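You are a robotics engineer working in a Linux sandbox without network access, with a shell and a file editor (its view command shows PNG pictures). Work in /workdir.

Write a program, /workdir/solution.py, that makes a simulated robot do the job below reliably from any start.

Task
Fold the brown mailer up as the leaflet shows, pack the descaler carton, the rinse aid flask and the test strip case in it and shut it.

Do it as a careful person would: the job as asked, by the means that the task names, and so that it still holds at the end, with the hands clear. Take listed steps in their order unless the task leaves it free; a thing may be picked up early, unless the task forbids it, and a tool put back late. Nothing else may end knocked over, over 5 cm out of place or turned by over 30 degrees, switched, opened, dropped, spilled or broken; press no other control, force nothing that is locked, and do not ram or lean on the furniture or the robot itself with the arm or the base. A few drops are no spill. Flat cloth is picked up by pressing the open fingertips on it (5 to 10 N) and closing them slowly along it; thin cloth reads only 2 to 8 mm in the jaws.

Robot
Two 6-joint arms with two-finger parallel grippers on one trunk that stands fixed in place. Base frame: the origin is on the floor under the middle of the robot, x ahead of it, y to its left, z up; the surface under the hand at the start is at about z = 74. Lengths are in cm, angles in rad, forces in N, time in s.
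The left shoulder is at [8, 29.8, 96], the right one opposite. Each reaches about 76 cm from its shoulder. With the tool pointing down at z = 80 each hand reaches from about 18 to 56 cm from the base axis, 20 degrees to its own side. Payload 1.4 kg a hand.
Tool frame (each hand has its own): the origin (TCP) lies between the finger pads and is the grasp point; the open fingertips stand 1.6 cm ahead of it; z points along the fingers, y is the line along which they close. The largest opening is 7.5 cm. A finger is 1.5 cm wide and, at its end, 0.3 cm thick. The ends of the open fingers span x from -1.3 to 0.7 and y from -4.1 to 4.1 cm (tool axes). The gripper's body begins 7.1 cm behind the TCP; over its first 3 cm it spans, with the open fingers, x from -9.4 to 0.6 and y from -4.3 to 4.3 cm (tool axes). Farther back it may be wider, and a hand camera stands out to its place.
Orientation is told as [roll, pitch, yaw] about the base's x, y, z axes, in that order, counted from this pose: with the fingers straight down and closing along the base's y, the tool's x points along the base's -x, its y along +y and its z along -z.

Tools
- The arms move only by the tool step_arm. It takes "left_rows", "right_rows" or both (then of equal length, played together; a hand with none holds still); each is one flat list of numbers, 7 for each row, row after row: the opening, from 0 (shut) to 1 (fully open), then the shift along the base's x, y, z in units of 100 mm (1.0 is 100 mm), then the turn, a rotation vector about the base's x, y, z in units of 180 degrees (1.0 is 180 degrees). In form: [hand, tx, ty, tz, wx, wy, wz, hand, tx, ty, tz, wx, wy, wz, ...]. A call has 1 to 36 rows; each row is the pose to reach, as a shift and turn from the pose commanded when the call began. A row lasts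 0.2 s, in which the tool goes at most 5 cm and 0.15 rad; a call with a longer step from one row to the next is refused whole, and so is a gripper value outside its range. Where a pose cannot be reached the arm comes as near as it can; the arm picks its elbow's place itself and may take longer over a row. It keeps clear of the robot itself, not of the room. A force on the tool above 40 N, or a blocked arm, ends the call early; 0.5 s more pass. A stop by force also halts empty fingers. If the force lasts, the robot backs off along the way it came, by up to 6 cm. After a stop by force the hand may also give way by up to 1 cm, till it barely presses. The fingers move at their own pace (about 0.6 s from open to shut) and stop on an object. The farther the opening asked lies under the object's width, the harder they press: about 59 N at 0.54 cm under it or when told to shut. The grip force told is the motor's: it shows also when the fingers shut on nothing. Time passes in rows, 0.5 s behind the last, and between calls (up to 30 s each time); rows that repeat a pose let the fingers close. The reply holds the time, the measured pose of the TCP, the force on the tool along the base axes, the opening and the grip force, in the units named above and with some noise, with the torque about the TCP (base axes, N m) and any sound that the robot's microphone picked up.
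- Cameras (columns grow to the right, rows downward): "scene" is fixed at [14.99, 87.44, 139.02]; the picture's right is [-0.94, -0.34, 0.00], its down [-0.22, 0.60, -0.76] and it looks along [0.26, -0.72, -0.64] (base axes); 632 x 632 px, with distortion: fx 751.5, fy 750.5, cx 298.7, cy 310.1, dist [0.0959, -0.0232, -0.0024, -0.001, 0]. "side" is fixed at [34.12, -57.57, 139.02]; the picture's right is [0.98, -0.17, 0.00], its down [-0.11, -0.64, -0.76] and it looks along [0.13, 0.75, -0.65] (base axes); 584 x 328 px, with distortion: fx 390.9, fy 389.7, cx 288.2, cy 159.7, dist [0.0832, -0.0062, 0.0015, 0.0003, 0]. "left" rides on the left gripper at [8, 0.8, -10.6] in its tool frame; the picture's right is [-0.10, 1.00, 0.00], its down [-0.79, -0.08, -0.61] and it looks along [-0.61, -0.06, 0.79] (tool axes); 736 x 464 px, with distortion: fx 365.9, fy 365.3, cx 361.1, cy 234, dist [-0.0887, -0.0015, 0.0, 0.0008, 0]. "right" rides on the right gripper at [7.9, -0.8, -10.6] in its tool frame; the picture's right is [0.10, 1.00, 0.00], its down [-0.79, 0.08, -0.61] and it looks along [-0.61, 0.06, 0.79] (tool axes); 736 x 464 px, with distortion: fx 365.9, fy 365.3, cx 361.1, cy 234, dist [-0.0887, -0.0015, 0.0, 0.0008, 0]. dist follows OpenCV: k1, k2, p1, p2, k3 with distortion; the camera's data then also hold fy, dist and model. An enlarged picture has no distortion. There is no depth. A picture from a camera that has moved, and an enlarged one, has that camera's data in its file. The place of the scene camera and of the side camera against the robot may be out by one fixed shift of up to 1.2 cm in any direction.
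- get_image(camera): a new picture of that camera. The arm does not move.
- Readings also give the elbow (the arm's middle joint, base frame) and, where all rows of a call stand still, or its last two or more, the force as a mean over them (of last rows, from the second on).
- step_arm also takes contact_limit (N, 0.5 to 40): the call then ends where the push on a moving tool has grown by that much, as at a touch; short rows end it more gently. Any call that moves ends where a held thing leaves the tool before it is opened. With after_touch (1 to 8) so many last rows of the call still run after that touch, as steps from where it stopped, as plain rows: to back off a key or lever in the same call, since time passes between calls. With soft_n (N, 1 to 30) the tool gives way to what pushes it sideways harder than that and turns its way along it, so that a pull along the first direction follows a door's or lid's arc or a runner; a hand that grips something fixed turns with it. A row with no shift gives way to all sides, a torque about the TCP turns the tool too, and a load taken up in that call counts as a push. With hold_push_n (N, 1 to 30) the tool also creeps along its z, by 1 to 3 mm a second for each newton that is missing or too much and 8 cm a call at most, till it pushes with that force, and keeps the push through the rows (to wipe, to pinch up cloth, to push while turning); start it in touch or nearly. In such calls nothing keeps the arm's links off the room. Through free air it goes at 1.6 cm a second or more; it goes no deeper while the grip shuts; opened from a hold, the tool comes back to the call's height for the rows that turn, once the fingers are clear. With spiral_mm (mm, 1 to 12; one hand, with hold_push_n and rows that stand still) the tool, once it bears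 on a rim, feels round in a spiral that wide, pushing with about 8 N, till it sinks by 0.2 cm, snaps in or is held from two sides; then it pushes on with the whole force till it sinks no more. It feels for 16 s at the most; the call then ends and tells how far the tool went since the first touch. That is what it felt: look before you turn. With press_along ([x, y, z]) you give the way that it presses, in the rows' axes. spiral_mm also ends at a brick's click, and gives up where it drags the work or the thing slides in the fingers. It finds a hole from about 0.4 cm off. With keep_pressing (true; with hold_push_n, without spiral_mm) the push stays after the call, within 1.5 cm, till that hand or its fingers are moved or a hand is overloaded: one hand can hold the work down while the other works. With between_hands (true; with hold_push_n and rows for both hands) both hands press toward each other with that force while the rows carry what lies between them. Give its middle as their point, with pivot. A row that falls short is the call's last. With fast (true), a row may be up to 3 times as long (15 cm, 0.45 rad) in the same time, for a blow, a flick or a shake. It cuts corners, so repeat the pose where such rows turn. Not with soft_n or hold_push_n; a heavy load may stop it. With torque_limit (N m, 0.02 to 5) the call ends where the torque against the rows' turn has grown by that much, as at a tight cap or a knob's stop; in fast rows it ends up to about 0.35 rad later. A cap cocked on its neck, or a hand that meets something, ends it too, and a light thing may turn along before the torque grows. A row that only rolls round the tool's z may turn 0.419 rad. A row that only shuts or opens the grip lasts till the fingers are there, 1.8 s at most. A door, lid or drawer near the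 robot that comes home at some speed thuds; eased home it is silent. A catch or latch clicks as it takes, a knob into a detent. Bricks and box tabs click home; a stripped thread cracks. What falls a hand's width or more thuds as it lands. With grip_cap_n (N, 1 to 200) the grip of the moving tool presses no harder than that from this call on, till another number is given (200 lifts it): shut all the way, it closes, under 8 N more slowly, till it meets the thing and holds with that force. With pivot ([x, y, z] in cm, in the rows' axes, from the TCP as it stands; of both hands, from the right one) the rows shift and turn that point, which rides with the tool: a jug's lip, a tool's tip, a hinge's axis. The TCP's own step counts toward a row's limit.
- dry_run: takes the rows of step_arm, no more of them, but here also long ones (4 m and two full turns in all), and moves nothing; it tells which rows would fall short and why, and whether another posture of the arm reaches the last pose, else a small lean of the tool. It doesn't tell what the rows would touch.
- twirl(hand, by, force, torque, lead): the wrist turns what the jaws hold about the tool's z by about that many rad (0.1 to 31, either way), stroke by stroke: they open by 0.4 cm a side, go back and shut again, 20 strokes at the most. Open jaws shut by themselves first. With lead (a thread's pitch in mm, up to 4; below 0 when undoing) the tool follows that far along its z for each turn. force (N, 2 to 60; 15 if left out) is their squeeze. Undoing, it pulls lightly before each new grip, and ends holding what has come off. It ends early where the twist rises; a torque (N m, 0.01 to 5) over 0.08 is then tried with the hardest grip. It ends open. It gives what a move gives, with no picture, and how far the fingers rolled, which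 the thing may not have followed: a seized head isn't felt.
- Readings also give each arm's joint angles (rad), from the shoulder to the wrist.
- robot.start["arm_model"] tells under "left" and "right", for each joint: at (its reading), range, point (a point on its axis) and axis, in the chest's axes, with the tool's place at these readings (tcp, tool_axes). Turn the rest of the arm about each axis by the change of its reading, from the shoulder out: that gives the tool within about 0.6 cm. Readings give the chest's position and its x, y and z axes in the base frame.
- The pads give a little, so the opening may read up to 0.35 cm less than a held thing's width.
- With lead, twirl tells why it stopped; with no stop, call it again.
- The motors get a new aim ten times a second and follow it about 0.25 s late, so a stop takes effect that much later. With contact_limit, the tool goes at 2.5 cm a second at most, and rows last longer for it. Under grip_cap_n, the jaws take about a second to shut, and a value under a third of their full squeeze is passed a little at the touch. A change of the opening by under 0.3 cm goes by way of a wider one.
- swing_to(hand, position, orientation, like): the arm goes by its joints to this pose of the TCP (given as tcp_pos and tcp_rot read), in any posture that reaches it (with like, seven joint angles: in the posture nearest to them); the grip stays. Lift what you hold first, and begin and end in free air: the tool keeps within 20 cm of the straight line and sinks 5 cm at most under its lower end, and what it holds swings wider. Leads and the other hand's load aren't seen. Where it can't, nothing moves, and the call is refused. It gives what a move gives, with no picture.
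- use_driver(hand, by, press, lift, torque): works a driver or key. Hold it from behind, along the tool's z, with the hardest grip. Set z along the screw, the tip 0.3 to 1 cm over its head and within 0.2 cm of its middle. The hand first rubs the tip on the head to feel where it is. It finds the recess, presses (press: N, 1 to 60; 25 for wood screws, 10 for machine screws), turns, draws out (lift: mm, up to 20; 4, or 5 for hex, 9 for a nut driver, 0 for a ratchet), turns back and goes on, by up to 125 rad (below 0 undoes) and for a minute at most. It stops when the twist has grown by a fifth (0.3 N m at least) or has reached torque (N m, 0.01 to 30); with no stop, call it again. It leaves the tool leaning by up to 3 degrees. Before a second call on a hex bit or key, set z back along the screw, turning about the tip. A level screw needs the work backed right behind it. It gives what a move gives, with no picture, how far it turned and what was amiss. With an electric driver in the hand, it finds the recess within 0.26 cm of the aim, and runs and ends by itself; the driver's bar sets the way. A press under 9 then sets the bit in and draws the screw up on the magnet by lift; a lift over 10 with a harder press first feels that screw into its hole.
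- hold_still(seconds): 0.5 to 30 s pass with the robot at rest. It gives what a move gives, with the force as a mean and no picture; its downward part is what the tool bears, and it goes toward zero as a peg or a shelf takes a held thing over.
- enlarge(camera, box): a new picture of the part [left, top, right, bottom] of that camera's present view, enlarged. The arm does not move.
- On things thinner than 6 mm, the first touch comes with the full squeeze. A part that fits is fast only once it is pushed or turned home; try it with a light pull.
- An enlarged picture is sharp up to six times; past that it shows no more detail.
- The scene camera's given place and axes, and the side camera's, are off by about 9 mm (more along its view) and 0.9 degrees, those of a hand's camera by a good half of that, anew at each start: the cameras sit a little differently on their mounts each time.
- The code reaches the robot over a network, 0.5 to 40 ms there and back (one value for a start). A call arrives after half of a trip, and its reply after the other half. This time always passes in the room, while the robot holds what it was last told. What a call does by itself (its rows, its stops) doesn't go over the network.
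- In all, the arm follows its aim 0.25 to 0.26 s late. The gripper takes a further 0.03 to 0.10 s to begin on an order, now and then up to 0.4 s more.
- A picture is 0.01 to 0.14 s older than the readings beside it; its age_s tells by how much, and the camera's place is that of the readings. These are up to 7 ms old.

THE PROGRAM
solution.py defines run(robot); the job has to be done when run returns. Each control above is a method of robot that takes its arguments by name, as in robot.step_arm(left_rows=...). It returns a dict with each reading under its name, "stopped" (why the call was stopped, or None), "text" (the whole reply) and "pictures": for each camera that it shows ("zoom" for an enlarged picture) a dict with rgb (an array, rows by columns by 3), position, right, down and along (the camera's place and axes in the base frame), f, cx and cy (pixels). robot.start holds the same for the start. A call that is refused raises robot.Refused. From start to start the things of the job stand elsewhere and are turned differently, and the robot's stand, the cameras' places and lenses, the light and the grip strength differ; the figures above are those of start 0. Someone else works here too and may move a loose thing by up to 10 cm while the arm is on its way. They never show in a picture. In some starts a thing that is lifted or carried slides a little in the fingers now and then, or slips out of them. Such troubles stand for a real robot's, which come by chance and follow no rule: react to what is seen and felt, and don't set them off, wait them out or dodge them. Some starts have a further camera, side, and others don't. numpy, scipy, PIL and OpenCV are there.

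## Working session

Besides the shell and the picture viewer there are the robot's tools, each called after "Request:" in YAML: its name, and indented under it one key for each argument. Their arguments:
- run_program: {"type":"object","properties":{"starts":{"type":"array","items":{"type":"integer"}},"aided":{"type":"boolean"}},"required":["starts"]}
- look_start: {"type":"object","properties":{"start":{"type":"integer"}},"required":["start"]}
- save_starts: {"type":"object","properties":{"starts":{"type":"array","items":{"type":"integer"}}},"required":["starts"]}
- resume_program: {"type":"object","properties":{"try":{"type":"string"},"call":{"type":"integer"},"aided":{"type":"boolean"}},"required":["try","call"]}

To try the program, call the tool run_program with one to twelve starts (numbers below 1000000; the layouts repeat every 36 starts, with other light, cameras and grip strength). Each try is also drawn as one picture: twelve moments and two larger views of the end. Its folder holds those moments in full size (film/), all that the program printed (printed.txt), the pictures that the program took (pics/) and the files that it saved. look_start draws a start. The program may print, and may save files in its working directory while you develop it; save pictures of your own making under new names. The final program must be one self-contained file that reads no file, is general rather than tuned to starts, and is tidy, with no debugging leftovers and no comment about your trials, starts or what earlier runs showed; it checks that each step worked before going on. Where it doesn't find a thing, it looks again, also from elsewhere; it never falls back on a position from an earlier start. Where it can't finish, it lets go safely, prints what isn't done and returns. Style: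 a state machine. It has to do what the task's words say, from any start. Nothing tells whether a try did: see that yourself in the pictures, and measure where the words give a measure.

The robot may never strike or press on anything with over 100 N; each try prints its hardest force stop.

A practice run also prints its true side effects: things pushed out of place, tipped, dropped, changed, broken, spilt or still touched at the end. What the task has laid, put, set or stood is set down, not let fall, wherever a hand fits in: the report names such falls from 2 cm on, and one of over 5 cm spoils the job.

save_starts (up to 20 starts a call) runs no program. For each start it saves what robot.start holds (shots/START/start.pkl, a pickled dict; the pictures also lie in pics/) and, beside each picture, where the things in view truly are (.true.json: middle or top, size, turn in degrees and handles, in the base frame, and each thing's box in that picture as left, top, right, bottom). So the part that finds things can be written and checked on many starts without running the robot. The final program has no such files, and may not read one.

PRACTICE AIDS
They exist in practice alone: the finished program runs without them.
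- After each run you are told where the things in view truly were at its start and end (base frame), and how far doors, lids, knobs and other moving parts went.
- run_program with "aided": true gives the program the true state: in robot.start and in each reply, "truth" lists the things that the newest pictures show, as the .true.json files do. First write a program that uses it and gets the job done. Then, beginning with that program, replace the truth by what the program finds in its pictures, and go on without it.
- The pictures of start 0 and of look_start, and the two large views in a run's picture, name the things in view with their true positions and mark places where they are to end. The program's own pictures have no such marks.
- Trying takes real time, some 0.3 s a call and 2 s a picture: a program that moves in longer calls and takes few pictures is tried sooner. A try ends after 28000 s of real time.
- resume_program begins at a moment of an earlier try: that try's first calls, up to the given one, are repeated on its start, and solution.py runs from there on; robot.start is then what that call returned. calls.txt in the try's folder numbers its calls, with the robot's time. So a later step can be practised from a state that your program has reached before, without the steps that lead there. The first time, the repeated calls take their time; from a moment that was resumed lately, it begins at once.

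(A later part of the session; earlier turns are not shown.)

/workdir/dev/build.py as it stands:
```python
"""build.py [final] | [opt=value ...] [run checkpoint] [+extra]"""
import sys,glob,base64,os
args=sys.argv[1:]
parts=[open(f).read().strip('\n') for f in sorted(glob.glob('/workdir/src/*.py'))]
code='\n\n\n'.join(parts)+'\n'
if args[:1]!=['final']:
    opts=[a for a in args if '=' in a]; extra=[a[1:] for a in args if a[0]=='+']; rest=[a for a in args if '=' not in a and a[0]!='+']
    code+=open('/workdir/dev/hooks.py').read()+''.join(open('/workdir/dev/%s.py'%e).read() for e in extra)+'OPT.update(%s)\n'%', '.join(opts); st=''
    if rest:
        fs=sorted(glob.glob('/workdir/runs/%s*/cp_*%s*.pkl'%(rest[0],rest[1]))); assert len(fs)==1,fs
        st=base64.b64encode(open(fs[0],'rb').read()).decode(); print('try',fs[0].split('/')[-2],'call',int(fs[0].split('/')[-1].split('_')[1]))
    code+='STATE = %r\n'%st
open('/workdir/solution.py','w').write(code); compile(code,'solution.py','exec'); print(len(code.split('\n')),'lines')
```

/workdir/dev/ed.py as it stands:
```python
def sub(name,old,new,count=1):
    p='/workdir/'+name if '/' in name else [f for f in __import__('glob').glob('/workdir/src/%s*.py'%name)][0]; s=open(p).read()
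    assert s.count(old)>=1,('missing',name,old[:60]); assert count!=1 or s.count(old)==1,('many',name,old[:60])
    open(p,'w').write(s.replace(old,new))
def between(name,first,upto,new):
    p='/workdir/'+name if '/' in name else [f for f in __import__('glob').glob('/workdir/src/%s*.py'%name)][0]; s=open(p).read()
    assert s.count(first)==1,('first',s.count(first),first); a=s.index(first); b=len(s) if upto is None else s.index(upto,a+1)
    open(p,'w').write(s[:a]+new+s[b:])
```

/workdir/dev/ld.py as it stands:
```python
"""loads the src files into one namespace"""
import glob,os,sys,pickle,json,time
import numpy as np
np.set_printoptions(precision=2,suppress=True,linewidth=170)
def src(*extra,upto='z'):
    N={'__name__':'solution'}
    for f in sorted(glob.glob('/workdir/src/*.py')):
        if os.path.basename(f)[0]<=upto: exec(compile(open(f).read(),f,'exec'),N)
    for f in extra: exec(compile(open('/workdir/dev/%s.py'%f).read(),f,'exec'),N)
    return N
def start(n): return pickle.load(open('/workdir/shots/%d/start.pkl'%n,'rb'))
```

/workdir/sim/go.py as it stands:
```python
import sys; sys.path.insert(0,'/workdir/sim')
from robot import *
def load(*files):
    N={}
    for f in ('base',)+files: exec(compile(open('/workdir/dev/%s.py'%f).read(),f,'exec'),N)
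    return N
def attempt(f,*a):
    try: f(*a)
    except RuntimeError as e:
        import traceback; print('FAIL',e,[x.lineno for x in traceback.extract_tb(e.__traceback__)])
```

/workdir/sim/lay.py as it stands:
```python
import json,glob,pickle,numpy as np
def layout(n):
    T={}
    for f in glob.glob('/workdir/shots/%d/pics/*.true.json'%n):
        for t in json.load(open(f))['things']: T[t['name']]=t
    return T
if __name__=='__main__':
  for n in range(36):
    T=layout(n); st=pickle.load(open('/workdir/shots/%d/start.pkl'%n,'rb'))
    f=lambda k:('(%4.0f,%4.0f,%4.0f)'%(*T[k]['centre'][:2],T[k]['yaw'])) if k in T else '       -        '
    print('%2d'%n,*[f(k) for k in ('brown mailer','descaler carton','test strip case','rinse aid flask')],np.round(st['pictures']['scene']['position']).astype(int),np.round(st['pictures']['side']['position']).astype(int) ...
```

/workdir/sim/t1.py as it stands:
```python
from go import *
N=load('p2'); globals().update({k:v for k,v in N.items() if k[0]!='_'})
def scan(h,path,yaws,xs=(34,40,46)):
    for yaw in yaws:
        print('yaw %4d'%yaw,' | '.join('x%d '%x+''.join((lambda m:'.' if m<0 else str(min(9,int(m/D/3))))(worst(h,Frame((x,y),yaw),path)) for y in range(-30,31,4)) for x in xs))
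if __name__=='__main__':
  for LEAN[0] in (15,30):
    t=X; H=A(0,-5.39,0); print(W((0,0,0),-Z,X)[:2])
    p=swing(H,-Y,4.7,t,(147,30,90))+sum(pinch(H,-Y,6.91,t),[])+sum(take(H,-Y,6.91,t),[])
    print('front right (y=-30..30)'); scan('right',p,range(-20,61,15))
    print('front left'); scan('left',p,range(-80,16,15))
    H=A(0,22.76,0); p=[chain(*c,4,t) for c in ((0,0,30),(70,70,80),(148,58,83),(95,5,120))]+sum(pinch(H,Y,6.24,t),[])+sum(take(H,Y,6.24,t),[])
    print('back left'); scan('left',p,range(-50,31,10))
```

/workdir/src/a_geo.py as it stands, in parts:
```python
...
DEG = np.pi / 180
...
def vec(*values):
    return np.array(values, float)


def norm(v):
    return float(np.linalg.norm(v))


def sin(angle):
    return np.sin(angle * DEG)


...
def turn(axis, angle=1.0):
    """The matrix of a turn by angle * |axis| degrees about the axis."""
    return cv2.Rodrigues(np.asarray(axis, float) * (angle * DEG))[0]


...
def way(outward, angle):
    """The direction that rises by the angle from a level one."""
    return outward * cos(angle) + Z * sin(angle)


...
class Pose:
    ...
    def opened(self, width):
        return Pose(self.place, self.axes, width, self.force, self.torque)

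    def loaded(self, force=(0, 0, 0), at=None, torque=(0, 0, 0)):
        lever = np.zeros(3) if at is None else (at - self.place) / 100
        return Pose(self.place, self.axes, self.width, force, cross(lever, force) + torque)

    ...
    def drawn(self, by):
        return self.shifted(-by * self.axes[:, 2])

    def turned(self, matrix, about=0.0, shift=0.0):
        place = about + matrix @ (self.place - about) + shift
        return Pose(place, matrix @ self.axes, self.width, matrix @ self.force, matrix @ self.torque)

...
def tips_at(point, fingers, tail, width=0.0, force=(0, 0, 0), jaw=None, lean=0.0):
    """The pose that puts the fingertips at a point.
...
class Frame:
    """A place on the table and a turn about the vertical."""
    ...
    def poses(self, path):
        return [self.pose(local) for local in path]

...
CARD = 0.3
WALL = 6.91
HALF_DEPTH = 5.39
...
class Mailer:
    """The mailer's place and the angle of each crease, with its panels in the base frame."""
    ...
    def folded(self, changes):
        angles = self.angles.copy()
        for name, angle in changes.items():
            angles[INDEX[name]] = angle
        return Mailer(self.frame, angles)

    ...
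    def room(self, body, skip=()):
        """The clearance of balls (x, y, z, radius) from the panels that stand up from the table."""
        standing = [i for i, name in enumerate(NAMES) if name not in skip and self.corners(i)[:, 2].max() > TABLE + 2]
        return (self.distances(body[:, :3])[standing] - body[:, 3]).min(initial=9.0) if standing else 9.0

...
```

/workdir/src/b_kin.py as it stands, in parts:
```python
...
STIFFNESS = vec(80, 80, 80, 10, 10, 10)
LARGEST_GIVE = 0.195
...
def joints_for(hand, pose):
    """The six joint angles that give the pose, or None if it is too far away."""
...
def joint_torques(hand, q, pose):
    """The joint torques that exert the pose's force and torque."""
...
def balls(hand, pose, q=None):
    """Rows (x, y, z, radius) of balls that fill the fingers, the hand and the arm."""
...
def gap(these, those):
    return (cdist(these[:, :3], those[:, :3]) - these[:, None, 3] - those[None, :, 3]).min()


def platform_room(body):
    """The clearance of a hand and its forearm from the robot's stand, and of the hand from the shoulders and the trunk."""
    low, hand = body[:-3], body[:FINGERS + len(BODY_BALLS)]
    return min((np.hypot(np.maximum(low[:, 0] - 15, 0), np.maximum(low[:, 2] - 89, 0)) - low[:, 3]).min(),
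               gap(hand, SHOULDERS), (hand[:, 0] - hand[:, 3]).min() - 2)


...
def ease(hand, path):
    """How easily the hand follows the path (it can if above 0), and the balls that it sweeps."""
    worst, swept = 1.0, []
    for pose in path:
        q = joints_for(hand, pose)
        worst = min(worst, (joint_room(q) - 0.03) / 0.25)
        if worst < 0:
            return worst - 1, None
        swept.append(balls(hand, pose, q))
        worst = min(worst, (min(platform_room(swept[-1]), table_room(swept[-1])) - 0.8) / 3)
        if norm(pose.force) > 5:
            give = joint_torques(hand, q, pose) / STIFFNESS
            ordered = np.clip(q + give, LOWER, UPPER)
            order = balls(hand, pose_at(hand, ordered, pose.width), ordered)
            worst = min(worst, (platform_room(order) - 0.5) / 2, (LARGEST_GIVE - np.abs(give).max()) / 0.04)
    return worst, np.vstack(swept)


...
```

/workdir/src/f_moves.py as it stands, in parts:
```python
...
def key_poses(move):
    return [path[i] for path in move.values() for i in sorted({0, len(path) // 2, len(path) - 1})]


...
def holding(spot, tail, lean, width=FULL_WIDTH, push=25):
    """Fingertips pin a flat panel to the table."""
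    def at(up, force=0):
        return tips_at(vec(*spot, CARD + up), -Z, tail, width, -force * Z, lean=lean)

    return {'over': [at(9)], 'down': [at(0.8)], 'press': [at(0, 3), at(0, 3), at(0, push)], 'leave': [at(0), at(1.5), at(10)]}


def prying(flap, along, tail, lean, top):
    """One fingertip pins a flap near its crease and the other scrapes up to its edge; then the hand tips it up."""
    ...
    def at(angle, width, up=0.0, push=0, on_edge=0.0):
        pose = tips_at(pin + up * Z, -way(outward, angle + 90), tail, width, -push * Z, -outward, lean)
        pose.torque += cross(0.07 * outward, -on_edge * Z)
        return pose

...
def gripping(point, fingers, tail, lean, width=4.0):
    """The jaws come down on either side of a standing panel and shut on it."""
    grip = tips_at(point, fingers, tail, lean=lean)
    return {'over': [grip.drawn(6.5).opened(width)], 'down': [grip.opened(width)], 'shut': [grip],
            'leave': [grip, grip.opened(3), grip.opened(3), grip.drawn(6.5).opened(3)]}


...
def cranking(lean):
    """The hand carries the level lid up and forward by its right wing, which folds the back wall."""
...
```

```bash
cd /workdir; cat > /tmp/a5.py <<'E'
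from ld import *
N=src('hooks'); globals().update(N)
for x in (32,38.5):
  for lean in (0,16,24,32):
    F=Frame(x,0,-90); mv=cranking(lean); out=[]
    for p in F.poses([mv['raise_wall'][i] for i in (0,2,4,6)]+mv['fold'][1::2]):
        q=joints_for('right',p)
        if q is None: out.append('none'); continue
        dq=joint_torques('right',q,p)/STIFFNESS; out+=['%.0f/%.0f'%(dq[3]/DEG,dq[4]/DEG)]
    print(x,lean,*out)
E
sim/run /tmp/a5.py; grep -n "def crank" -A32 dev/p*.py | grep -n "lean\|way\|force\|Ft\|stage" | head -20
```

```text
32 0 3/-1 10/-4 12/-5 5/-2 2/-1 3/-1
32 16 2/-1 8/-4 13/-6 9/-4 5/-2 6/-3
32 24 1/-1 7/-3 14/-6 10/-4 7/-3 7/-4
32 32 1/-0 6/-3 14/-6 11/-5 8/-4 8/-5
38.5 0 none none 13/-4 5/-2 2/-0 3/-1
38.5 16 2/-1 8/-3 14/-5 9/-3 6/-2 6/-3
38.5 24 1/-1 7/-3 14/-5 11/-4 7/-3 8/-3
38.5 32 1/-0 6/-3 14/-5 12/-4 9/-3 9/-4
5:dev/p4.py-61-            p,=turned([grip],C,Rx(l),A(0,5.39,0.15)+6.91*way(Y,w)-C); f=k*way(Y,w+90)-down*way(Y,w); lid=A(0,5.39,0.15)+6.91*way(Y,w)
```

```bash
cd /workdir; sim/run - <<'E'
from ed import *
sub('b','''            worst = min(worst, (platform_room(order) - 0.5) / 2, (LARGEST_GIVE - np.abs(give).max()) / 0.04)''',
'''            worst = min(worst, (platform_room(order) - 0.5) / 2)
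            if norm(pose.force) > 13:
                worst = min(worst, (LARGEST_GIVE - np.abs(give).max()) / 0.04)''')
sub('f','''        pose = tips_at(pin + up * Z, -way(outward, angle + 90), tail, width, -push * Z, -outward, lean)
''','''        force = push * (0.22 * sin(lean) * tail - Z)
        pose = tips_at(pin + up * Z, -way(outward, angle + 90), tail, width, force, -outward, lean)
''')
E
cat > /tmp/a5.py <<'E'
from ld import *
N=src('hooks'); globals().update(N)
p=prying('right wing',0,Y,30,30)['press'][-1]; print(p.axes[:,2],p.force)
E
sim/run /tmp/a5.py;
(sim/run /tmp/t1.py $(seq 0 17) > /tmp/o1.txt &  sim/run /tmp/t1.py $(seq 18 35) > /tmp/o2.txt; wait); cat /tmp/o1.txt /tmp/o2.txt | sed 's/[tdr]>[rl] //g' | awk 'NR%3==1 || /FAIL|NO|STUCK/'
```

```text
[-0.03  0.5  -0.87] [  0.     2.31 -21.  ]
 0 xf33 L:r0.7,r1.0/0.9 cl-0.5 R:r0.5,r0.8/0.8 B:0.5/0.5 cr0.0 F:l0.6,l0.7/0.9 | r0.9 l0.9 l1.0 11s
 3 xf32 F:l1.0,r1.0/1.0 cl1.0 R:r0.5,r0.8/0.9 L:l0.5,l0.8/0.8 B:0.6/0.5 cl1.0 | r0.9 r1.0 r1.0 9s
 6 xf32 F:l0.5,l0.8/0.9 cl0.2 R:r0.5,r0.9/0.9 L:l0.5,l0.9/0.9 B:0.3/0.5 cl1.0 | l0.7 l0.9 l1.0 5s
 9 xf38 F:r0.6,l0.6/0.9 cl1.0 R:r-0.2,r0.7/0.8 L:l-0.2,l0.7/0.8 B:1.0/0.8 | r0.8 r1.0 l1.0 9s
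12 xf38 F:r0.6,l0.7/1.0 cl1.0 R:r-0.2,r0.7/0.8 L:l-0.2,l0.7/0.8 B:1.0/0.8 | r1.0 r1.0 l1.0 9s
15 xf38 F:l0.8,r0.8/1.0 cl1.0 R:r-0.2,r0.7/0.8 L:l-0.2,l0.7/0.8 B:1.0/0.8 | r1.0 r1.0 l1.0 10s
18 xf38 F:r0.7,l0.7/1.0 cl1.0 R:r-0.2,r0.7/0.8 L:l-0.2,l0.7/0.8 B:1.0/0.8 | r0.5 r0.5 l1.0 10s
21 xf38 F:l0.8,r0.7/1.0 cl1.0 R:r-0.0,r0.8/0.8 L:l-0.0,l0.8/0.8 B:1.0/0.8 cl1.0 | r1.0 r0.5 l0.9 10s
24 xf33 F:r0.8,r1.0/1.0 cr0.4 cl1.0 R:r0.5,r0.8/0.8 L:l0.5,l0.8/0.8 B:0.5/0.7 cl1.0 | r1.0 r1.0 l1.0 8s
27 xf38 F:l0.8,r0.7/1.0 cl1.0 R:r-0.2,r0.7/0.8 L:l-0.2,l0.7/0.8 B:1.0/0.8 | r0.8 l1.0 l1.0 10s
30 xf32 L:l0.8,l1.0/1.0 cl0.4 R:r0.5,r0.9/0.9 B:0.3/0.5 cr0.0 F:l0.6,l0.7/0.9 | r1.0 l1.0 l1.0 8s
33 xf32 F:r0.8,l1.0/1.0 cl0.9 R:r0.5,r0.9/0.9 L:l0.5,l0.9/0.9 B:0.3/0.5 cl1.0 | r1.0 r0.9 l0.9 9s
```

```bash
cd /workdir; python3 dev/build.py until=1100
```

```text
2347 lines
```

Request:
run_program:
  starts: [7,3,1]
  aided: true

```text
start 7: the program ran to its end; ended at 683 s after 454 calls; force stops 0; side effects: descaler carton on the floor; picture: runs/062_start7/film.png
truly, at the start (base frame, cm): brown mailer middle [36.3, 6.9, 74.1], turned -83.0 degrees; descaler carton middle [30.7, -24.2, 74.9], turned -39.0 degrees; brown mailer inside top [36.7, 7.0, 74.3], turned -83.0 degrees; rinse aid flask middle [34.3, 41.3, 75.0], turned -22.0 degrees; test strip case middle [52.2, -18.2, 74.8], turned 65.0 degrees; brown mailer right front ear middle [29.1, -6.0, 74.1], turned to -0.0 degrees (shut 90.0, open 0.0); brown mailer right wall top middle [38.4, -10.0, 74.1], turned to 0.0 degrees (shut 90.0, open 0.0); brown mailer right outer wall middle [37.9, -6.3, 74.1], turned to -0.0 degrees (shut 90.0, open 0.0); brown mailer right inner wall middle [38.9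, -13.7, 74.1], turned to 0.0 degrees (shut 90.0, open 0.0); brown mailer left front ear middle [26.2, 17.6, 74.1], turned to -0.0 degrees (shut 90.0, open 0.0); brown mailer left outer wall middle [34.6, 20.1, 74.1], turned to -0.0 degrees (shut 90.0, open 0.0); brown mailer front wall middle [27.5, 5.8, 74.1], turned to 0.0 degrees (shut 90.0, open 0.0); brown mailer left wall top middle [34.1, 23.9, 74.1], turned to 0.0 degrees (shut 90.0, open 0.0); brown mailer right back ear middle [46.4, -3.8, 74.1], turned to 0.0 degrees (shut 90.0, open 0.0); brown mailer left inner wall middle [33.7, 27.6, 74.1], turned to 0.0 degrees (shut 90.0, open 0.0); brown mailer left back ear middle [43.4, 19.8, 74.1], turned to 0.0 degrees (shut 90.0, open 0.0)
truly, at the end (base frame, cm): brown mailer middle [41.1, -13.2, 77.4], turned -82.0 degrees; descaler carton middle [17.5, -52.9, 0.9], turned 118.0 degrees; brown mailer inside top [41.5, -13.1, 77.3], turned -82.0 degrees; rinse aid flask middle [34.3, 41.3, 75.0], turned -22.0 degrees; test strip case middle [53.3, -24.2, 74.8], turned 0.0 degrees; brown mailer front wall middle [38.6, -13.5, 83.5], turned to 86.0 degrees (shut 90.0, open 0.0); brown mailer right front ear middle [41.9, -22.7, 82.1], turned to 87.5 degrees (shut 90.0, open 0.0); brown mailer right outer wall middle [43.0, -26.3, 77.4], turned to 0.2 degrees (shut 90.0, open 0.0); brown mailer right wall top middle [43.6, -30.1, 77.4], turned to -0.5 degrees (shut 90.0, open 0.0); brown mailer right inner wall middle [44.1, -33.8, 77.4], turned to 0.5 degrees (shut 90.0, open 0.0); brown mailer left front ear middle [36.7, -1.8, 83.5], turned to -4.8 degrees (shut 90.0, open 0.0); brown mailer left inner wall middle [38.2, 7.4, 77.4], turned to 0.5 degrees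 (shut 90.0, open 0.0); brown mailer right back ear middle [48.6, -21.9, 77.9], turned to 84.5 degrees (shut 90.0, open 0.0); brown mailer left wall top middle [38.7, 3.8, 77.4], turned to -0.6 degrees (shut 90.0, open 0.0); brown mailer back wall middle [48.5, -12.1, 75.9], turned to 65.0 degrees (shut 90.0, open 0.0); brown mailer left outer wall middle [39.3, 0.0, 77.4], turned to 0.3 degrees (shut 90.0, open 0.0)
truly, parts that move: brown mailer right front ear turns from 90 (shut) to 0 (open) degrees: -0 at the start, -17.4 to 155.2 on the way, 87.5 at the end; brown mailer right wall top turns from 90 (shut) to 0 (open) degrees: 0 at the start, -0.8 to 1 on the way, -0.5 at the end; brown mailer right outer wall turns from 90 (shut) to 0 (open) degrees: -0 at the start, -0.2 to 0.9 on the way, 0.2 at the end; brown mailer right inner wall turns from 90 (shut) to 0 (open) degrees: 0 at the start, 0 to 0.9 on the way, 0.5 at the end; brown mailer left front ear turns from 90 (shut) to 0 (open) degrees: -0 at the start, -17.4 to -0 on the way, -4.8 at the end; brown mailer left outer wall turns from 90 (shut) to 0 (open) degrees: -0 at the start, -1.7 to 1.5 on the way, 0.3 at the end; brown mailer front wall turns from 90 (shut) to 0 (open) degrees: 0 at the start, 0 to 142.8 on the way, 86 at the end; brown mailer left wall top turns from 90 (shut) to 0 (open) degrees: 0 at the start, -0.6 to 0.7 on the way, -0.6 at the end
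twist_ears left: the left hand has missed the card
twist_ears left: the left hand finds no way
fold right wing: an arm was stopped
fold left wing: an arm was stopped
crank: the mailer lies elsewhere now
crank: the mailer lies elsewhere now
crank: the mailer lies elsewhere now
Not done: the step "crank" keeps failing. Not packed: test strip case, descaler carton, rinse aid flask. The mailer is not shut.
surve@0 shift.tsc@56 shift.dc@80 pry.f@105 fold.f@129 carry@174 pry.rw@195 fold.rw@218 pry.lw@258 fold.lw@277 crank@323 crank@373 carry@421 twist.r@441 twist.l@518 ! twist.l@555 ! fold.rw@578 ! fold.lw@596 ! fold.lw@615 crank@660 ! crank@666 ! crank@674 ! end t682

start 3: the program ran to its end; ended at 118 s after 97 calls; force stops 0; side effects: none; picture: runs/062_start3/film.png
truly, at the start (base frame, cm): brown mailer middle [36.5, 4.5, 74.1], turned -19.0 degrees; descaler carton middle [37.1, -23.5, 74.9], turned 20.0 degrees; brown mailer inside top [36.6, 4.9, 74.3], turned -19.0 degrees; rinse aid flask middle [23.1, 27.3, 75.0], turned 118.0 degrees; test strip case middle [50.5, -18.8, 74.8], turned 56.0 degrees; brown mailer left back ear middle [28.0, 16.5, 74.1], turned to 0.0 degrees (shut 90.0, open 0.0); brown mailer front wall middle [33.7, -3.9, 74.1], turned to 0.0 degrees (shut 90.0, open 0.0); brown mailer left outer wall middle [23.9, 8.7, 74.1], turned to -0.0 degrees (shut 90.0, open 0.0); brown mailer back wall middle [39.3, 12.9, 74.1], turned to -0.0 degrees (shut 90.0, open 0.0); brown mailer left wall top middle [20.3, 9.9, 74.1], turned to -0.0 degrees (shut 90.0, open 0.0); brown mailer left lid wing middle [31.4, 24.7, 74.1], turned to 0.0 degrees (shut 90.0, open 0.0); brown mailer right front ear middle [45.0,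 -7.5, 74.1], turned to -0.0 degrees (shut 90.0, open 0.0); brown mailer left front ear middle [22.5, 0.0, 74.1], turned to -0.0 degrees (shut 90.0, open 0.0); brown mailer lid middle [42.1, 21.2, 74.1], turned to -0.0 degrees (shut 90.0, open 0.0); brown mailer left inner wall middle [16.8, 11.1, 74.1], turned to -0.0 degrees (shut 90.0, open 0.0); brown mailer right back ear middle [50.6, 9.0, 74.1], turned to 0.0 degrees (shut 90.0, open 0.0)
truly, at the end (base frame, cm): brown mailer middle [36.5, 4.5, 74.1], turned -19.0 degrees; descaler carton middle [32.6, -24.8, 74.9], turned 20.0 degrees; brown mailer inside top [36.6, 4.9, 74.3], turned -19.0 degrees; rinse aid flask middle [23.1, 27.3, 75.0], turned 118.0 degrees; test strip case middle [54.7, -23.9, 74.8], turned -2.0 degrees; brown mailer left lid wing middle [31.4, 24.7, 74.1], turned to 0.0 degrees (shut 90.0, open 0.0); brown mailer left back ear middle [28.0, 16.5, 74.1], turned to 0.0 degrees (shut 90.0, open 0.0); brown mailer lid middle [42.1, 21.2, 74.1], turned to -0.0 degrees (shut 90.0, open 0.0); brown mailer back wall middle [39.3, 12.9, 74.1], turned to -0.0 degrees (shut 90.0, open 0.0); brown mailer tuck flap middle [44.7, 29.0, 74.1], turned to -0.0 degrees (shut 90.0, open 0.0); brown mailer left outer wall middle [23.9, 8.7, 74.1], turned to -0.0 degrees (shut 90.0, open 0.0); brown mailer left wall top middle [20.3, 9.9, 74.1], turned to -0.0 degrees (shut 90.0, open 0.0); brown mailer left inner wall middle [16.8, 11.1, 74.1], turned to -0.0 degrees (shut 90.0, open 0.0); brown mailer front wall middle [33.7, -3.9, 74.1], turned to 0.0 degrees (shut 90.0, open 0.0); brown mailer right front ear middle [45.0, -7.5, 74.1], turned to -0.0 degrees (shut 90.0, open 0.0); brown mailer right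 lid wing middle [52.8, 17.6, 74.1], turned to 0.0 degrees (shut 90.0, open 0.0)
truly, parts that move: brown mailer left back ear turns from 90 (shut) to 0 (open) degrees: 0 at the start, 0 to 0 on the way, 0 at the end; brown mailer front wall turns from 90 (shut) to 0 (open) degrees: 0 at the start, 0 to 0 on the way, 0 at the end; brown mailer left outer wall turns from 90 (shut) to 0 (open) degrees: -0 at the start, -0 to -0 on the way, -0 at the end; brown mailer back wall turns from 90 (shut) to 0 (open) degrees: -0 at the start, -0 to -0 on the way, -0 at the end; brown mailer left wall top turns from 90 (shut) to 0 (open) degrees: -0 at the start, -0 to -0 on the way, -0 at the end; brown mailer left lid wing turns from 90 (shut) to 0 (open) degrees: 0 at the start, 0 to 0 on the way, 0 at the end; brown mailer right front ear turns from 90 (shut) to 0 (open) degrees: -0 at the start, -0 to -0 on the way, -0 at the end; brown mailer left front ear turns from 90 (shut) to 0 (open) degrees: -0 at the start, -0 to -0 on the way, -0 at the end
shift descaler carton: the descaler carton is not under the hand
shift rinse aid flask: the right hand finds no way
shift rinse aid flask: the right hand finds no way
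shift rinse aid flask: the right hand finds no way
shift rinse aid flask: the right hand finds no way
shift rinse aid flask: the right hand finds no way
Not done: the step "shift rinse aid flask" keeps failing. Not packed: test strip case, descaler carton, rinse aid flask. The mailer is not shut.
surve@0 shift.tsc@51 shift.dc@75 shift.dc@90 ! find.dc@100 shift.raf@116 ! shift.raf@116 ! shift.raf@116 ! shift.raf@116 ! shift.raf@116 ! end t116

start 1: the program ran to its end; ended at 129 s after 97 calls; force stops 0; side effects: none; picture: runs/062_start1/film.png
truly, at the start (base frame, cm): brown mailer middle [30.0, -0.6, 74.1], turned -74.0 degrees; descaler carton middle [26.3, -23.9, 74.9], turned -179.0 degrees; brown mailer inside top [30.3, -0.5, 74.3], turned -74.0 degrees; rinse aid flask middle [34.7, 37.6, 75.0], turned 48.0 degrees; test strip case middle [48.7, -32.1, 74.8], turned -3.0 degrees; brown mailer left back ear middle [35.0, 13.3, 74.1], turned to 0.0 degrees (shut 90.0, open 0.0); brown mailer right inner wall middle [35.8, -20.6, 74.1], turned to 0.0 degrees (shut 90.0, open 0.0); brown mailer left outer wall middle [26.2, 12.2, 74.1], turned to -0.0 degrees (shut 90.0, open 0.0); brown mailer right wall top middle [34.7, -17.0, 74.1], turned to 0.0 degrees (shut 90.0, open 0.0); brown mailer left wall top middle [25.2, 15.8, 74.1], turned to 0.0 degrees (shut 90.0, open 0.0); brown mailer back wall middle [38.5, 1.9, 74.1], turned to -0.0 degrees (shut 90.0, open 0.0); brown mailer right outer wall middle [33.7, -13.4, 74.1], turned to -0.0 degrees (shut 90.0, open 0.0); brown mailer left inner wall middle [24.2, 19.4, 74.1], turned to 0.0 degrees (shut 90.0, open 0.0); brown mailer left lid wing middle [43.6, 15.1, 74.1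], turned to 0.0 degrees (shut 90.0, open 0.0); brown mailer left front ear middle [18.3, 8.4, 74.1], turned to -0.0 degrees (shut 90.0, open 0.0); brown mailer right back ear middle [41.6, -9.6, 74.1], turned to 0.0 degrees (shut 90.0, open 0.0)
truly, at the end (base frame, cm): brown mailer middle [30.0, -0.6, 74.1], turned -74.0 degrees; descaler carton middle [26.3, -23.9, 74.9], turned -179.0 degrees; brown mailer inside top [30.3, -0.5, 74.3], turned -74.0 degrees; rinse aid flask middle [34.7, 37.6, 75.0], turned 48.0 degrees; test strip case middle [48.7, -32.1, 74.8], turned -3.0 degrees; brown mailer right inner wall middle [35.8, -20.6, 74.1], turned to 0.0 degrees (shut 90.0, open 0.0); brown mailer left inner wall middle [24.2, 19.4, 74.1], turned to 0.0 degrees (shut 90.0, open 0.0); brown mailer right wall top middle [34.7, -17.0, 74.1], turned to 0.0 degrees (shut 90.0, open 0.0); brown mailer left wall top middle [25.2, 15.8, 74.1], turned to 0.0 degrees (shut 90.0, open 0.0); brown mailer right front ear middle [24.9, -14.4, 74.1], turned to -0.0 degrees (shut 90.0, open 0.0); brown mailer right outer wall middle [33.7, -13.4, 74.1], turned to -0.0 degrees (shut 90.0, open 0.0); brown mailer left back ear middle [35.0, 13.3, 74.1], turned to 0.0 degrees (shut 90.0, open 0.0); brown mailer left outer wall middle [26.2, 12.2, 74.1], turned to -0.0 degrees (shut 90.0, open 0.0); brown mailer left lid wing middle [43.6, 15.1, 74.1], turned to 0.0 degrees (shut 90.0, open 0.0); brown mailer right back ear middle [41.6, -9.6, 74.1], turned to 0.0 degrees (shut 90.0, open 0.0); brown mailer left front ear middle [18.3, 8.4, 74.1], turned to -0.0 degrees (shut 90.0, open 0.0)
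truly, parts that move: brown mailer left back ear turns from 90 (shut) to 0 (open) degrees: 0 at the start, 0 to 0 on the way, 0 at the end; brown mailer right inner wall turns from 90 (shut) to 0 (open) degrees: 0 at the start, 0 to 0 on the way, 0 at the end; brown mailer left outer wall turns from 90 (shut) to 0 (open) degrees: -0 at the start, -0 to -0 on the way, -0 at the end; brown mailer right wall top turns from 90 (shut) to 0 (open) degrees: 0 at the start, 0 to 0 on the way, 0 at the end; brown mailer left wall top turns from 90 (shut) to 0 (open) degrees: 0 at the start, 0 to 0 on the way, 0 at the end; brown mailer back wall turns from 90 (shut) to 0 (open) degrees: -0 at the start, -0 to -0 on the way, -0 at the end; brown mailer right outer wall turns from 90 (shut) to 0 (open) degrees: -0 at the start, -0 to -0 on the way, -0 at the end; brown mailer left inner wall turns from 90 (shut) to 0 (open) degrees: 0 at the start, 0 to 0 on the way, 0 at the end
survey: the right hand has seen too little of the blank
survey: the right hand has seen too little of the blank
survey: the right hand has seen too little of the blank
survey: the right hand has seen too little of the blank
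survey: the right hand has seen too little of the blank
Not done: the step "survey" keeps failing. Not packed: test strip case, descaler carton, rinse aid flask. The mailer is not shut.
surve@0 ! surve@26 ! surve@49 ! surve@73 ! surve@97 ! end t129
```

```bash
cd /workdir; awk '$1>=215 && $1<=400' runs/062_start7/log.txt | grep -v "settle\|>reach\|>park" | cut -c1-190 | sed 's/  */ /g' | head -110
```

```text
 218 t 326 look hold>begin:996 (37.6 0.4 -88) F82 lw102 rw103 cpu 0.1
 218 t 326 off (0.42 0.06 1.5) lfe6 rfe6 | 
 219 t 328 hold>begin:996 l e[0.3 0.3 0.2] F[-0. -1. 2.] w1.48 | 
 223 t 333 crank>hold:996 l e[0.8 1.2 0.8] F[-1. -0. 27.] w1.48 | 
 227 t 336 look crank>begin:997 (37.9 0.7 -88) F82 lw102 rw102 cpu 0.1
 227 t 336 off (0.10 0.41 1.6) lfe6 rfe6 | 
 228 t 338 crank>begin:997 r e[-0.3 0. 0.1] F[ 1. -5. 1.] w4.50 | 
 232 t 342 crank>shut_on:998 r e[-0.1 0.1 0.1] F[ 2. -3. 1.] w0.18 | rw90
 233 t 346 crank:0 r e[-1.9 -1.5 0.1] F[ 3. 10. 11.] w0.26 | B70 L-62 rw92 mailer[36.2, -0.1, 74.1] y-97 t0
 234 t 350 ** heard: thud, thud
 234 t 350 crank>let_go:1 l e[-0.4 0.2 0.5] F[-0. -0. -1.] w1.48 | B29 L-36 lw91 rw94 mailer[22.6, -1.9, 74.6] y-90 t2 carton[17.5, -52.9, 0.9] y118 t180
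 236 t 354 crank:3 r e[-2.4 3.4 3.3] F[-1. 4. 3.] w0.19 | F94 B14 L10 rfe-1 mailer[20.5, -2.4, 75.5] y-90 t15
 237 t 364 wait 10 | 
 238 t 367 crank:5 r e[-0.7 0.6 1.1] F[ 2. -3. -0.] w0.19 | F85 B25 L-8 rfe-4 rw83 mailer[30.0, -0.2, 78.1] y-90 t13
 239 t 369 crank>let_go:6 r e[ 0. -0.1 0.5] F[-1. 2. 0.] w3.69 | rw87 mailer[29.9, -0.4, 75.8] y-90 t18
 239 t 369 STATE inspect
 243 t 373 look inspect:851 (30.4 -0.2 -88) F90 B5 L-7 lw102 rw101 cpu 0.4
 243 t 373 off (0.18 0.50 1.6) F5 B-19 lfe4 lw11 rfe4 rw14 OVERRIDE | 
 243 t 373 STATE crank
 247 t 376 look hold>begin:996 FAILED (30.4 -0.2 -88) F85 B23 L-8 lfe-4 lw91 rfe-4 rw87 cpu 0.2
 247 t 376 off (0.18 0.50 1.6) OVERRIDE | 
 248 t 378 hold>begin:996 l e[0.1 0.2 0.1] F[-0. 0. 1.] w1.45 | B23 mailer[29.7, -0.4, 74.6] y-90 t5
 250 t 381 crank>hold:996 l e[0.5 0.6 0.4] F[ 1. -1. 26.] w1.45 | mailer[29.7, -0.4, 74.1] y-90 t0
 254 t 384 look crank>begin:997 (29.9 -0.3 -89) F85 B23 L-8 lfe-4 lw91 rfe-4 rw86 cpu 0.1
 254 t 384 off (0.29 0.22 1.4) | 
 255 t 386 crank>begin:997 r e[-0.1 0. -0.2] F[1. 0. 1.] w4.51 | B12
 259 t 390 crank>shut_on:998 r e[-0. 0. -0.1] F[ 3. -5. 1.] w0.23 | rw91
 260 t 394 crank:0 r e[-0.6 1.3 1.7] F[-1. 9. 5.] w0.23 | B112 L-110 mailer[29.0, -0.6, 74.1] y-93 t0
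 261 t 398 crank>let_go:1 l e[-0.4 -0.2 0.4] F[-0. -1. -2.] w1.45 | F84 B105 L-106 lw93 rw93 mailer[26.4, -1.0, 74.1] y-92 t0
 263 t 402 crank:3 r e[-0.7 1.7 -0.1] F[ 0. 2. 16.] w0.23 | B140 L-125 rbe-4 rw91 mailer[26.1, -1.1, 74.1] y-90 t0
 264 t 412 wait 10 | B143 L-128 rbe-15
 265 t 415 crank:5 r e[ 0.1 -0.1 0.6] F[ 1. -3. -0.] w0.23 | B83 L-76 rbe-1 mailer[28.6, -0.3, 74.6] y-89 t3
 266 t 417 crank>let_go:6 r e[-0. -0.2 0.5] F[ 1. -1. 0.] w3.72 | B74 mailer[28.5, -0.4, 74.2] y-89 t0
 266 t 417 STATE inspect
 270 t 421 look inspect:851 (28.8 -0.1 -88) F83 B74 L-75 lw89 rfe-4 rw87 cpu 0.3
 270 t 421 off (0.10 0.30 0.9) lw7 rw-4 | 
 270 t 421 STATE carry
 275 t 427 look carry>begin:984 (28.6 -0.1 -88) F83 B74 L-75 lw88 rfe-4 rw89 cpu 0.1
 275 t 427 off (0.13 0.12 0.7) lw6 | 
 276 t 428 carry>begin:984 r e[0.1 0.3 0.2] F[ 0. -2. 1.] w4.02 | 
 278 t 431 carry>shut_on:985 r e[0. 0. 0.1] F[-1. 1. -0.] w0.22 | rw87
 279 t 433 carry:987 r e[ 0.1 0. -0.1] F[ 1. -3. -1.] w0.22 | mailer[39.4, -0.1, 74.2] y-91 t0
 281 t 437 carry>let_go:991 r e[-0. -0.2 0.3] F[-2. 4. 1.] w3.02 | 
 281 t 437 STATE inspect
 286 t 441 look inspect:851 (39.8 0.5 -90) F83 B73 L-75 lfe-2 lw87 rfe-4 rw88 cpu 0.2
 286 t 441 off (-0.17 0.42 1.2) lw4 | 
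 286 t 441 STATE twist_ears right
 290 t 447 look hold>begin:11 (39.3 0.4 -90) F84 B74 L-75 lw87 rfe-4 rw88 cpu 0.1
 290 t 447 off (-0.05 -0.12 1.2) lw4 | 
 291 t 449 hold>begin:11 l e[0.1 0.2 0.1] F[-1. -1. 2.] w7.49 | 
 296 t 455 twist_ears>hold:11 l e[0.3 0.5 0.5] F[-2. -4. 26.] w7.50 | 
 300 t 458 look twist_ears>begin:16 (39.4 0.4 -90) F82 B73 L-74 lw87 rfe-3 rw88 cpu 0.1
 300 t 458 off (-0.11 0.03 1.2) lw4 | 
 301 t 460 twist_ears>begin:16 r e[-0. 0. 0.1] F[-0. 1. 1.] w3.40 | B66 rw92
 302 t 462 twist_ears>shut_on:17 r e[-0. -0.1 0.5] F[-1. 4. -0.] w0.23 | rbe8 rw94
 303 t 468 twist_ears:19 r e[-0.4 0.2 -0. ] F[ 4. -3. 1.] w0.22 | B88 L-83 rbe142 rw77 mailer[39.1, -0.1, 74.8] y-92 t2
 304 t 476 wait 8.0 | 
 305 t 479 twist_ears:21 r e[-0.2 -0. 0.3] F[-2. 4. -1.] w0.22 | rbe92 rw87 mailer[39.0, -0.1, 74.4] y-92 t1
 306 t 481 twist_ears>let_go:22 r e[ 0.2 -0.3 0.1] F[-0. 0. 0.] w1.90 | B74 rbe85 mailer[39.0, -0.1, 74.1] y-92 t0
 310 t 484 look twist_ears>begin:16 (39.5 0.3 -92) F82 B70 L-78 lw87 rfe-4 rbe84 rw86 cpu 0.2
 310 t 484 off (-0.00 0.50 0.3) B-4 L4 lw4 | 
 311 t 485 twist_ears>begin:16 r e[-0.3 0.4 0.5] F[-0. 1. 1.] w3.42 | 
 315 t 491 twist_ears>shut_on:17 r e[0.2 0.2 0.1] F[-0. -2. -0.] w0.19 | lo-2 rfe29
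 316 t 496 twist_ears:19 r e[-0.4 0.2 -0.4] F[2. 1. 4.] w0.18 | F90 lo1 rfe154 mailer[39.0, -0.1, 74.4] y-92 t1
 317 t 502 wait 5.0 | 
 318 t 504 twist_ears:21 r e[-0.1 0.4 0. ] F[-0. 3. 1.] w0.18 | rfe93 mailer[39.0, -0.1, 74.1] y-92 t0
 319 t 506 twist_ears>let_go:22 r e[ 0.3 -0.2 0.2] F[ 0. -0. -1.] w1.91 | F85 rfe91
 320 t 510 twist_ears>let_go:23 l e[ 0. -0.1 0.5] F[ 0. -0. -1.] w7.49 | 
 320 t 510 STATE inspect
 325 t 518 look inspect:851 (39.3 0.3 -91) F85 B74 L-81 lfe-3 lw83 rfe87 rbe83 rw86 cpu 0.3
 325 t 518 off (0.01 0.25 1.1) rfe-3 | 
 325 t 518 STATE twist_ears left
 329 t 524 look hold>begin:11 (39.7 0.2 -92) F85 B74 L-81 lfe-3 lw83 rfe87 rbe83 rw86 cpu 0.1
 329 t 524 off (0.11 0.66 0.5) rfe-3 | 
 330 t 526 hold>begin:11 r e[-0.1 0.2 0. ] F[-0. 0. 1.] w7.52 | 
 333 t 530 twist_ears>hold:11 r e[-0.4 0.9 0.6] F[ 0. -4. 28.] w7.46 | 
 337 t 534 look twist_ears>begin:16 (38.7 0.0 -92) F85 B73 L-81 lw83 rfe87 rbe83 rw86 cpu 0.1
 337 t 534 off (0.31 -0.27 0.3) rfe-3 | 
 338 t 535 twist_ears>begin:16 l e[ 0.4 -1.2 -0.5] F[-2. 4. 4.] w3.40 | B51 lbe-7
 343 t 541 twist_ears>shut_on:17 l e[ 0.1 -1.7 -0.8] F[-2. 7. 5.] w0.00 | B58 lbe1 mailer[38.7, -0.1, 74.2] y-91 t0
 343 t 541 SETBACK
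 343 t 541 STATE recover
 344 t 543 recover:834 l e[0.1 0.1 0.8] F[-0. -3. -1.] w2.02 | B64 L-71 lw86
 345 t 547 recover:834 r e[ 0. -0.4 0.2] F[-0. 0. -2.] w7.48 | 
 345 t 547 STATE inspect
 350 t 555 look inspect:851 (39.0 0.6 -90) F84 B68 L-75 lfe-3 lw84 rfe88 rbe83 rw85 cpu 0.2
 350 t 555 off (-0.25 0.30 1.7) B5 L-4 lw-3 rfe-3 | 
 350 t 555 STATE twist_ears left
 354 t 561 look hold>begin:11 (39.3 0.3 -91) F84 B68 L-75 lfe-3 lw84 rfe88 rbe83 rw85 cpu 0.1
 354 t 561 off (-0.05 0.61 1.2) B5 L-4 lw-3 rfe-3 | 
 355 t 563 hold>begin:11 r e[0.1 0.1 0.2] F[-0. 0. 1.] w7.48 | 
 360 t 569 twist_ears>hold:11 r e[-0.3 0.7 0.6] F[ 1. -3. 27.] w7.47 | 
 360 t 569 SETBACK
 360 t 569 STATE recover
 361 t 572 recover:834 r e[ 0.2 -0.5 -0.2] F[ 0. -1. -1.] w7.48 | 
 361 t 572 STATE inspect
 365 t 578 look inspect:851 (38.9 0.5 -90) F85 B65 L-73 lfe-4 lw85 rfe88 rbe82 rw86 cpu 0.2
 365 t 578 off (-0.15 0.27 1.6) rfe-3 | 
 365 t 578 STATE fold right wing
 369 t 581 look hold>begin:966 (39.2 0.3 -91) F85 B64 L-73 lfe-4 lw87 rfe88 rbe82 rw86 cpu 0.1
 369 t 581 off (0.02 0.63 1.4) rfe-3 | 
 370 t 583 hold>begin:966 l e[-1.2 -0. -0.9] F[0. 0. 3.] w7.47 | L-60 K4 lw88 mailer[37.5, -0.6, 76.2] y-89 t21
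 375 t 590 ** stopped in row 7 (left hand): the arm was blocked (hand on something outside)
 377 t 591 fold>hold:966 l e[ 0.1 -0.1 -0.2] F[-1. -3. 3.] w7.46 | L-42 K17 mailer[37.2, -0.4, 77.5] y-89 t38
 377 t 591 SETBACK
 377 t 591 STATE recover
 378 t 593 recover:834 l e[0.2 0.2 1.1] F[-2. 1. -1.] w7.46 | L-67 K6 lw82 mailer[36.2, -0.4, 75.7] y-89 t16
 378 t 593 STATE inspect
 382 t 596 look inspect:851 FAILED (39.2 0.3 -91) F85 B64 L-73 lfe-4 lw87 rfe88 rbe82 rw86 cpu 0.4
 382 t 596 off (-0.21 3.03 -1.6) L-7 K-5 lw4 rfe-3 OVERRIDE | 
```

View /workdir/runs/062_start7/film.png

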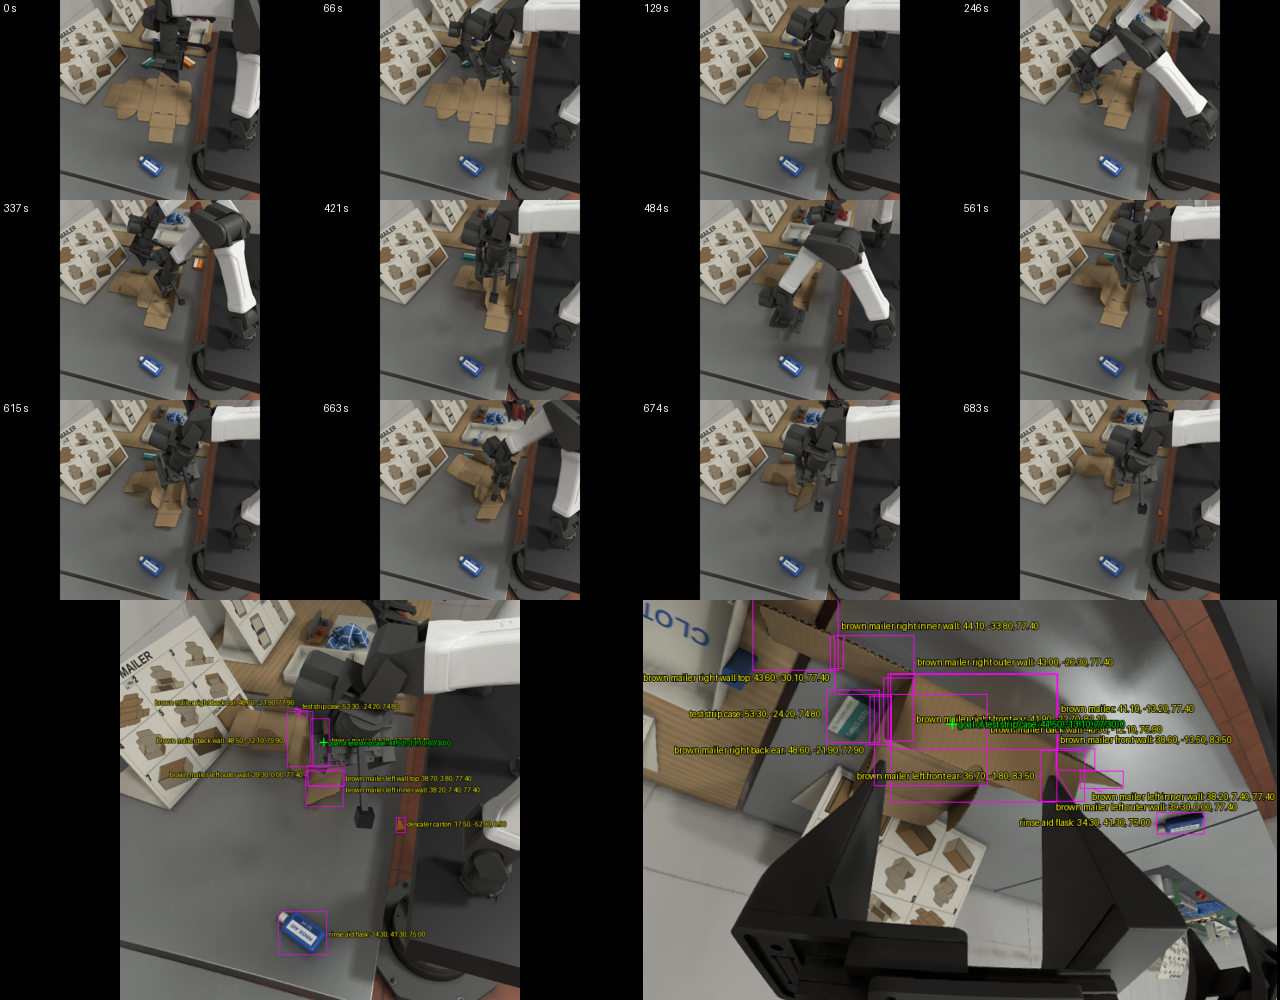

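```bash
cd /workdir
sim/run - <<'E'
from ed import *
between('f','def cranking','def ear_pose','''def cranking(k, lean, wing):
    """The hand carries the level lid up and forward by a wing, which folds the back wall."""
    stem = way(k * X, wing)
    move = gripping(vec(k * 8.72, 16.3, CARD / 2) + 2.2 * stem, -stem, Y, lean, 4.5)
    lid_crease = vec(0, HALF_DEPTH + WALL, CARD / 2)

    def at(wall, lid, down, effort):
        top = vec(0, HALF_DEPTH, CARD / 2) + WALL * way(Y, wall)
        pose = move['shut'][0].turned(turn(X, lid), lid_crease, top - lid_crease)
        force = 9.0 * effort * way(Y, wall + 90) - down * way(Y, wall)
        return pose.loaded(force, at=top + k * 8.72 * X, torque=-0.29 * effort * X)

    last = at(82, 0, 0, 0)
    move.update(
        fold=[at(*stage) for stage in ((15, 0, 0, 0.3), (30, 0, 0, 0.48), (50, 0, 0, 0.7), (70, 0, 1, 0.9), (90, 0, 3, 1),
                                       (110, 3, 4, 1.05), (125, 6, 4, 1.1), (138, 9, 3, 1.15), (150, 12, 2, 1.25))],
        back=[at(*stage) for stage in ((135, 10, 2, 0.8), (120, 8, 2, 0.55), (105, 5, 1, 0.3), (90, 2, 0, 0.05), (82, 0, 0, 0))],
        leave=[last.opened(3.75), last.opened(3.75), last.drawn(7).opened(3.75)])
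    return move


''')
E
cat > /tmp/c1.py <<'E'
from ld import *
N=src('hooks'); globals().update(N)
for x,y,yaw in ((32,0,-90),(35,0,-90),(38.5,0,-90),(38.5,-4,-90),(38.5,0,-105)):
  F=Frame(x,y,yaw); M=Mailer(F).folded({'front':85,'left wing':102,'right wing':102}); k=-1; res=[]
  W=[(lean,wing,*ease('right',F.poses((lambda m:m['over']+m['down']+m['fold']+m['leave'])(cranking(k,lean,wing))))) for lean in (8,16,24,32,40) for wing in (100,110,120)]
  W=[w for w in W if w[2]>0]
  H=[]
  for sx,sy,a,lean,wd in product((12.5,),(-1.8,),range(0,360,15),(-20,-10,0,15,24,32,40,46),(1.5,)):
    mv=holding((k*sx,sy),turn(Z,a)@X,lean,wd); s,sw=ease('left',F.poses(key_poses(mv)))
    if s>0:
      b=balls('left',F.pose(mv['press'][0])); r=min(M.folded({'back':B,'lid':-B+10}).room(b) for B in (100,125,145))
      H.append((a,lean,s,r,b))
  for w in W:
    for h in H: res.append((gap(w[3],h[4]),w[0],w[1],w[2],h[0],h[1],h[2],h[3]))
  res=[r for r in res if r[7]>-0.6]
  print(x,y,yaw,len(W),len(H)); 
  for r in sorted(res,key=lambda r:-min(r[0]/5,r[3]+.3,r[6]+.3)-r[0]/50)[:4]: print('   gap %.1f lean %d wing %d s%.1f | a %d lean %d s%.1f room %.1f'%r)
E
sim/run /tmp/c1.py
```

```text
32 0 -90 3 62
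   gap -0.5 lean 8 wing 110 s0.1 | a 180 lean -10 s0.2 room -0.6
   gap -0.6 lean 8 wing 120 s0.8 | a 180 lean -10 s0.2 room -0.6
   gap -0.7 lean 8 wing 120 s0.8 | a 315 lean 15 s1.0 room -0.5
   gap -0.8 lean 8 wing 120 s0.8 | a 300 lean 15 s0.1 room -0.5
35 0 -90 10 68
   gap -0.2 lean 8 wing 120 s0.1 | a 60 lean 24 s0.0 room -0.5
   gap -0.2 lean 8 wing 120 s0.1 | a 180 lean 0 s0.0 room -0.6
   gap -0.6 lean 8 wing 120 s0.1 | a 315 lean 15 s1.0 room -0.5
   gap -0.6 lean 8 wing 120 s0.1 | a 180 lean -10 s0.3 room -0.6
38.5 0 -90 9 75
   gap 2.4 lean 24 wing 120 s0.9 | a 15 lean 40 s0.2 room -0.4
   gap 2.2 lean 32 wing 120 s1.0 | a 15 lean 40 s0.2 room -0.4
   gap 2.7 lean 16 wing 120 s0.1 | a 15 lean 40 s0.2 room -0.4
   gap 1.8 lean 40 wing 120 s1.0 | a 15 lean 40 s0.2 room -0.4
38.5 -4 -90 10 76
   gap 0.6 lean 16 wing 120 s0.6 | a 105 lean 32 s0.3 room -0.2
   gap 0.4 lean 16 wing 120 s0.6 | a 90 lean 24 s1.0 room -0.5
   gap 0.2 lean 24 wing 120 s1.0 | a 105 lean 32 s0.3 room -0.2
   gap 0.1 lean 24 wing 120 s1.0 | a 90 lean 24 s1.0 room -0.5
38.5 0 -105 11 76
   gap 3.0 lean 8 wing 120 s0.2 | a 15 lean 40 s0.2 room -0.4
   gap 2.7 lean 16 wing 120 s0.9 | a 15 lean 40 s0.2 room -0.4
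   gap 2.4 lean 24 wing 120 s1.0 | a 15 lean 40 s0.2 room -0.4
   gap 2.2 lean 32 wing 120 s1.0 | a 15 lean 40 s0.2 room -0.4
```

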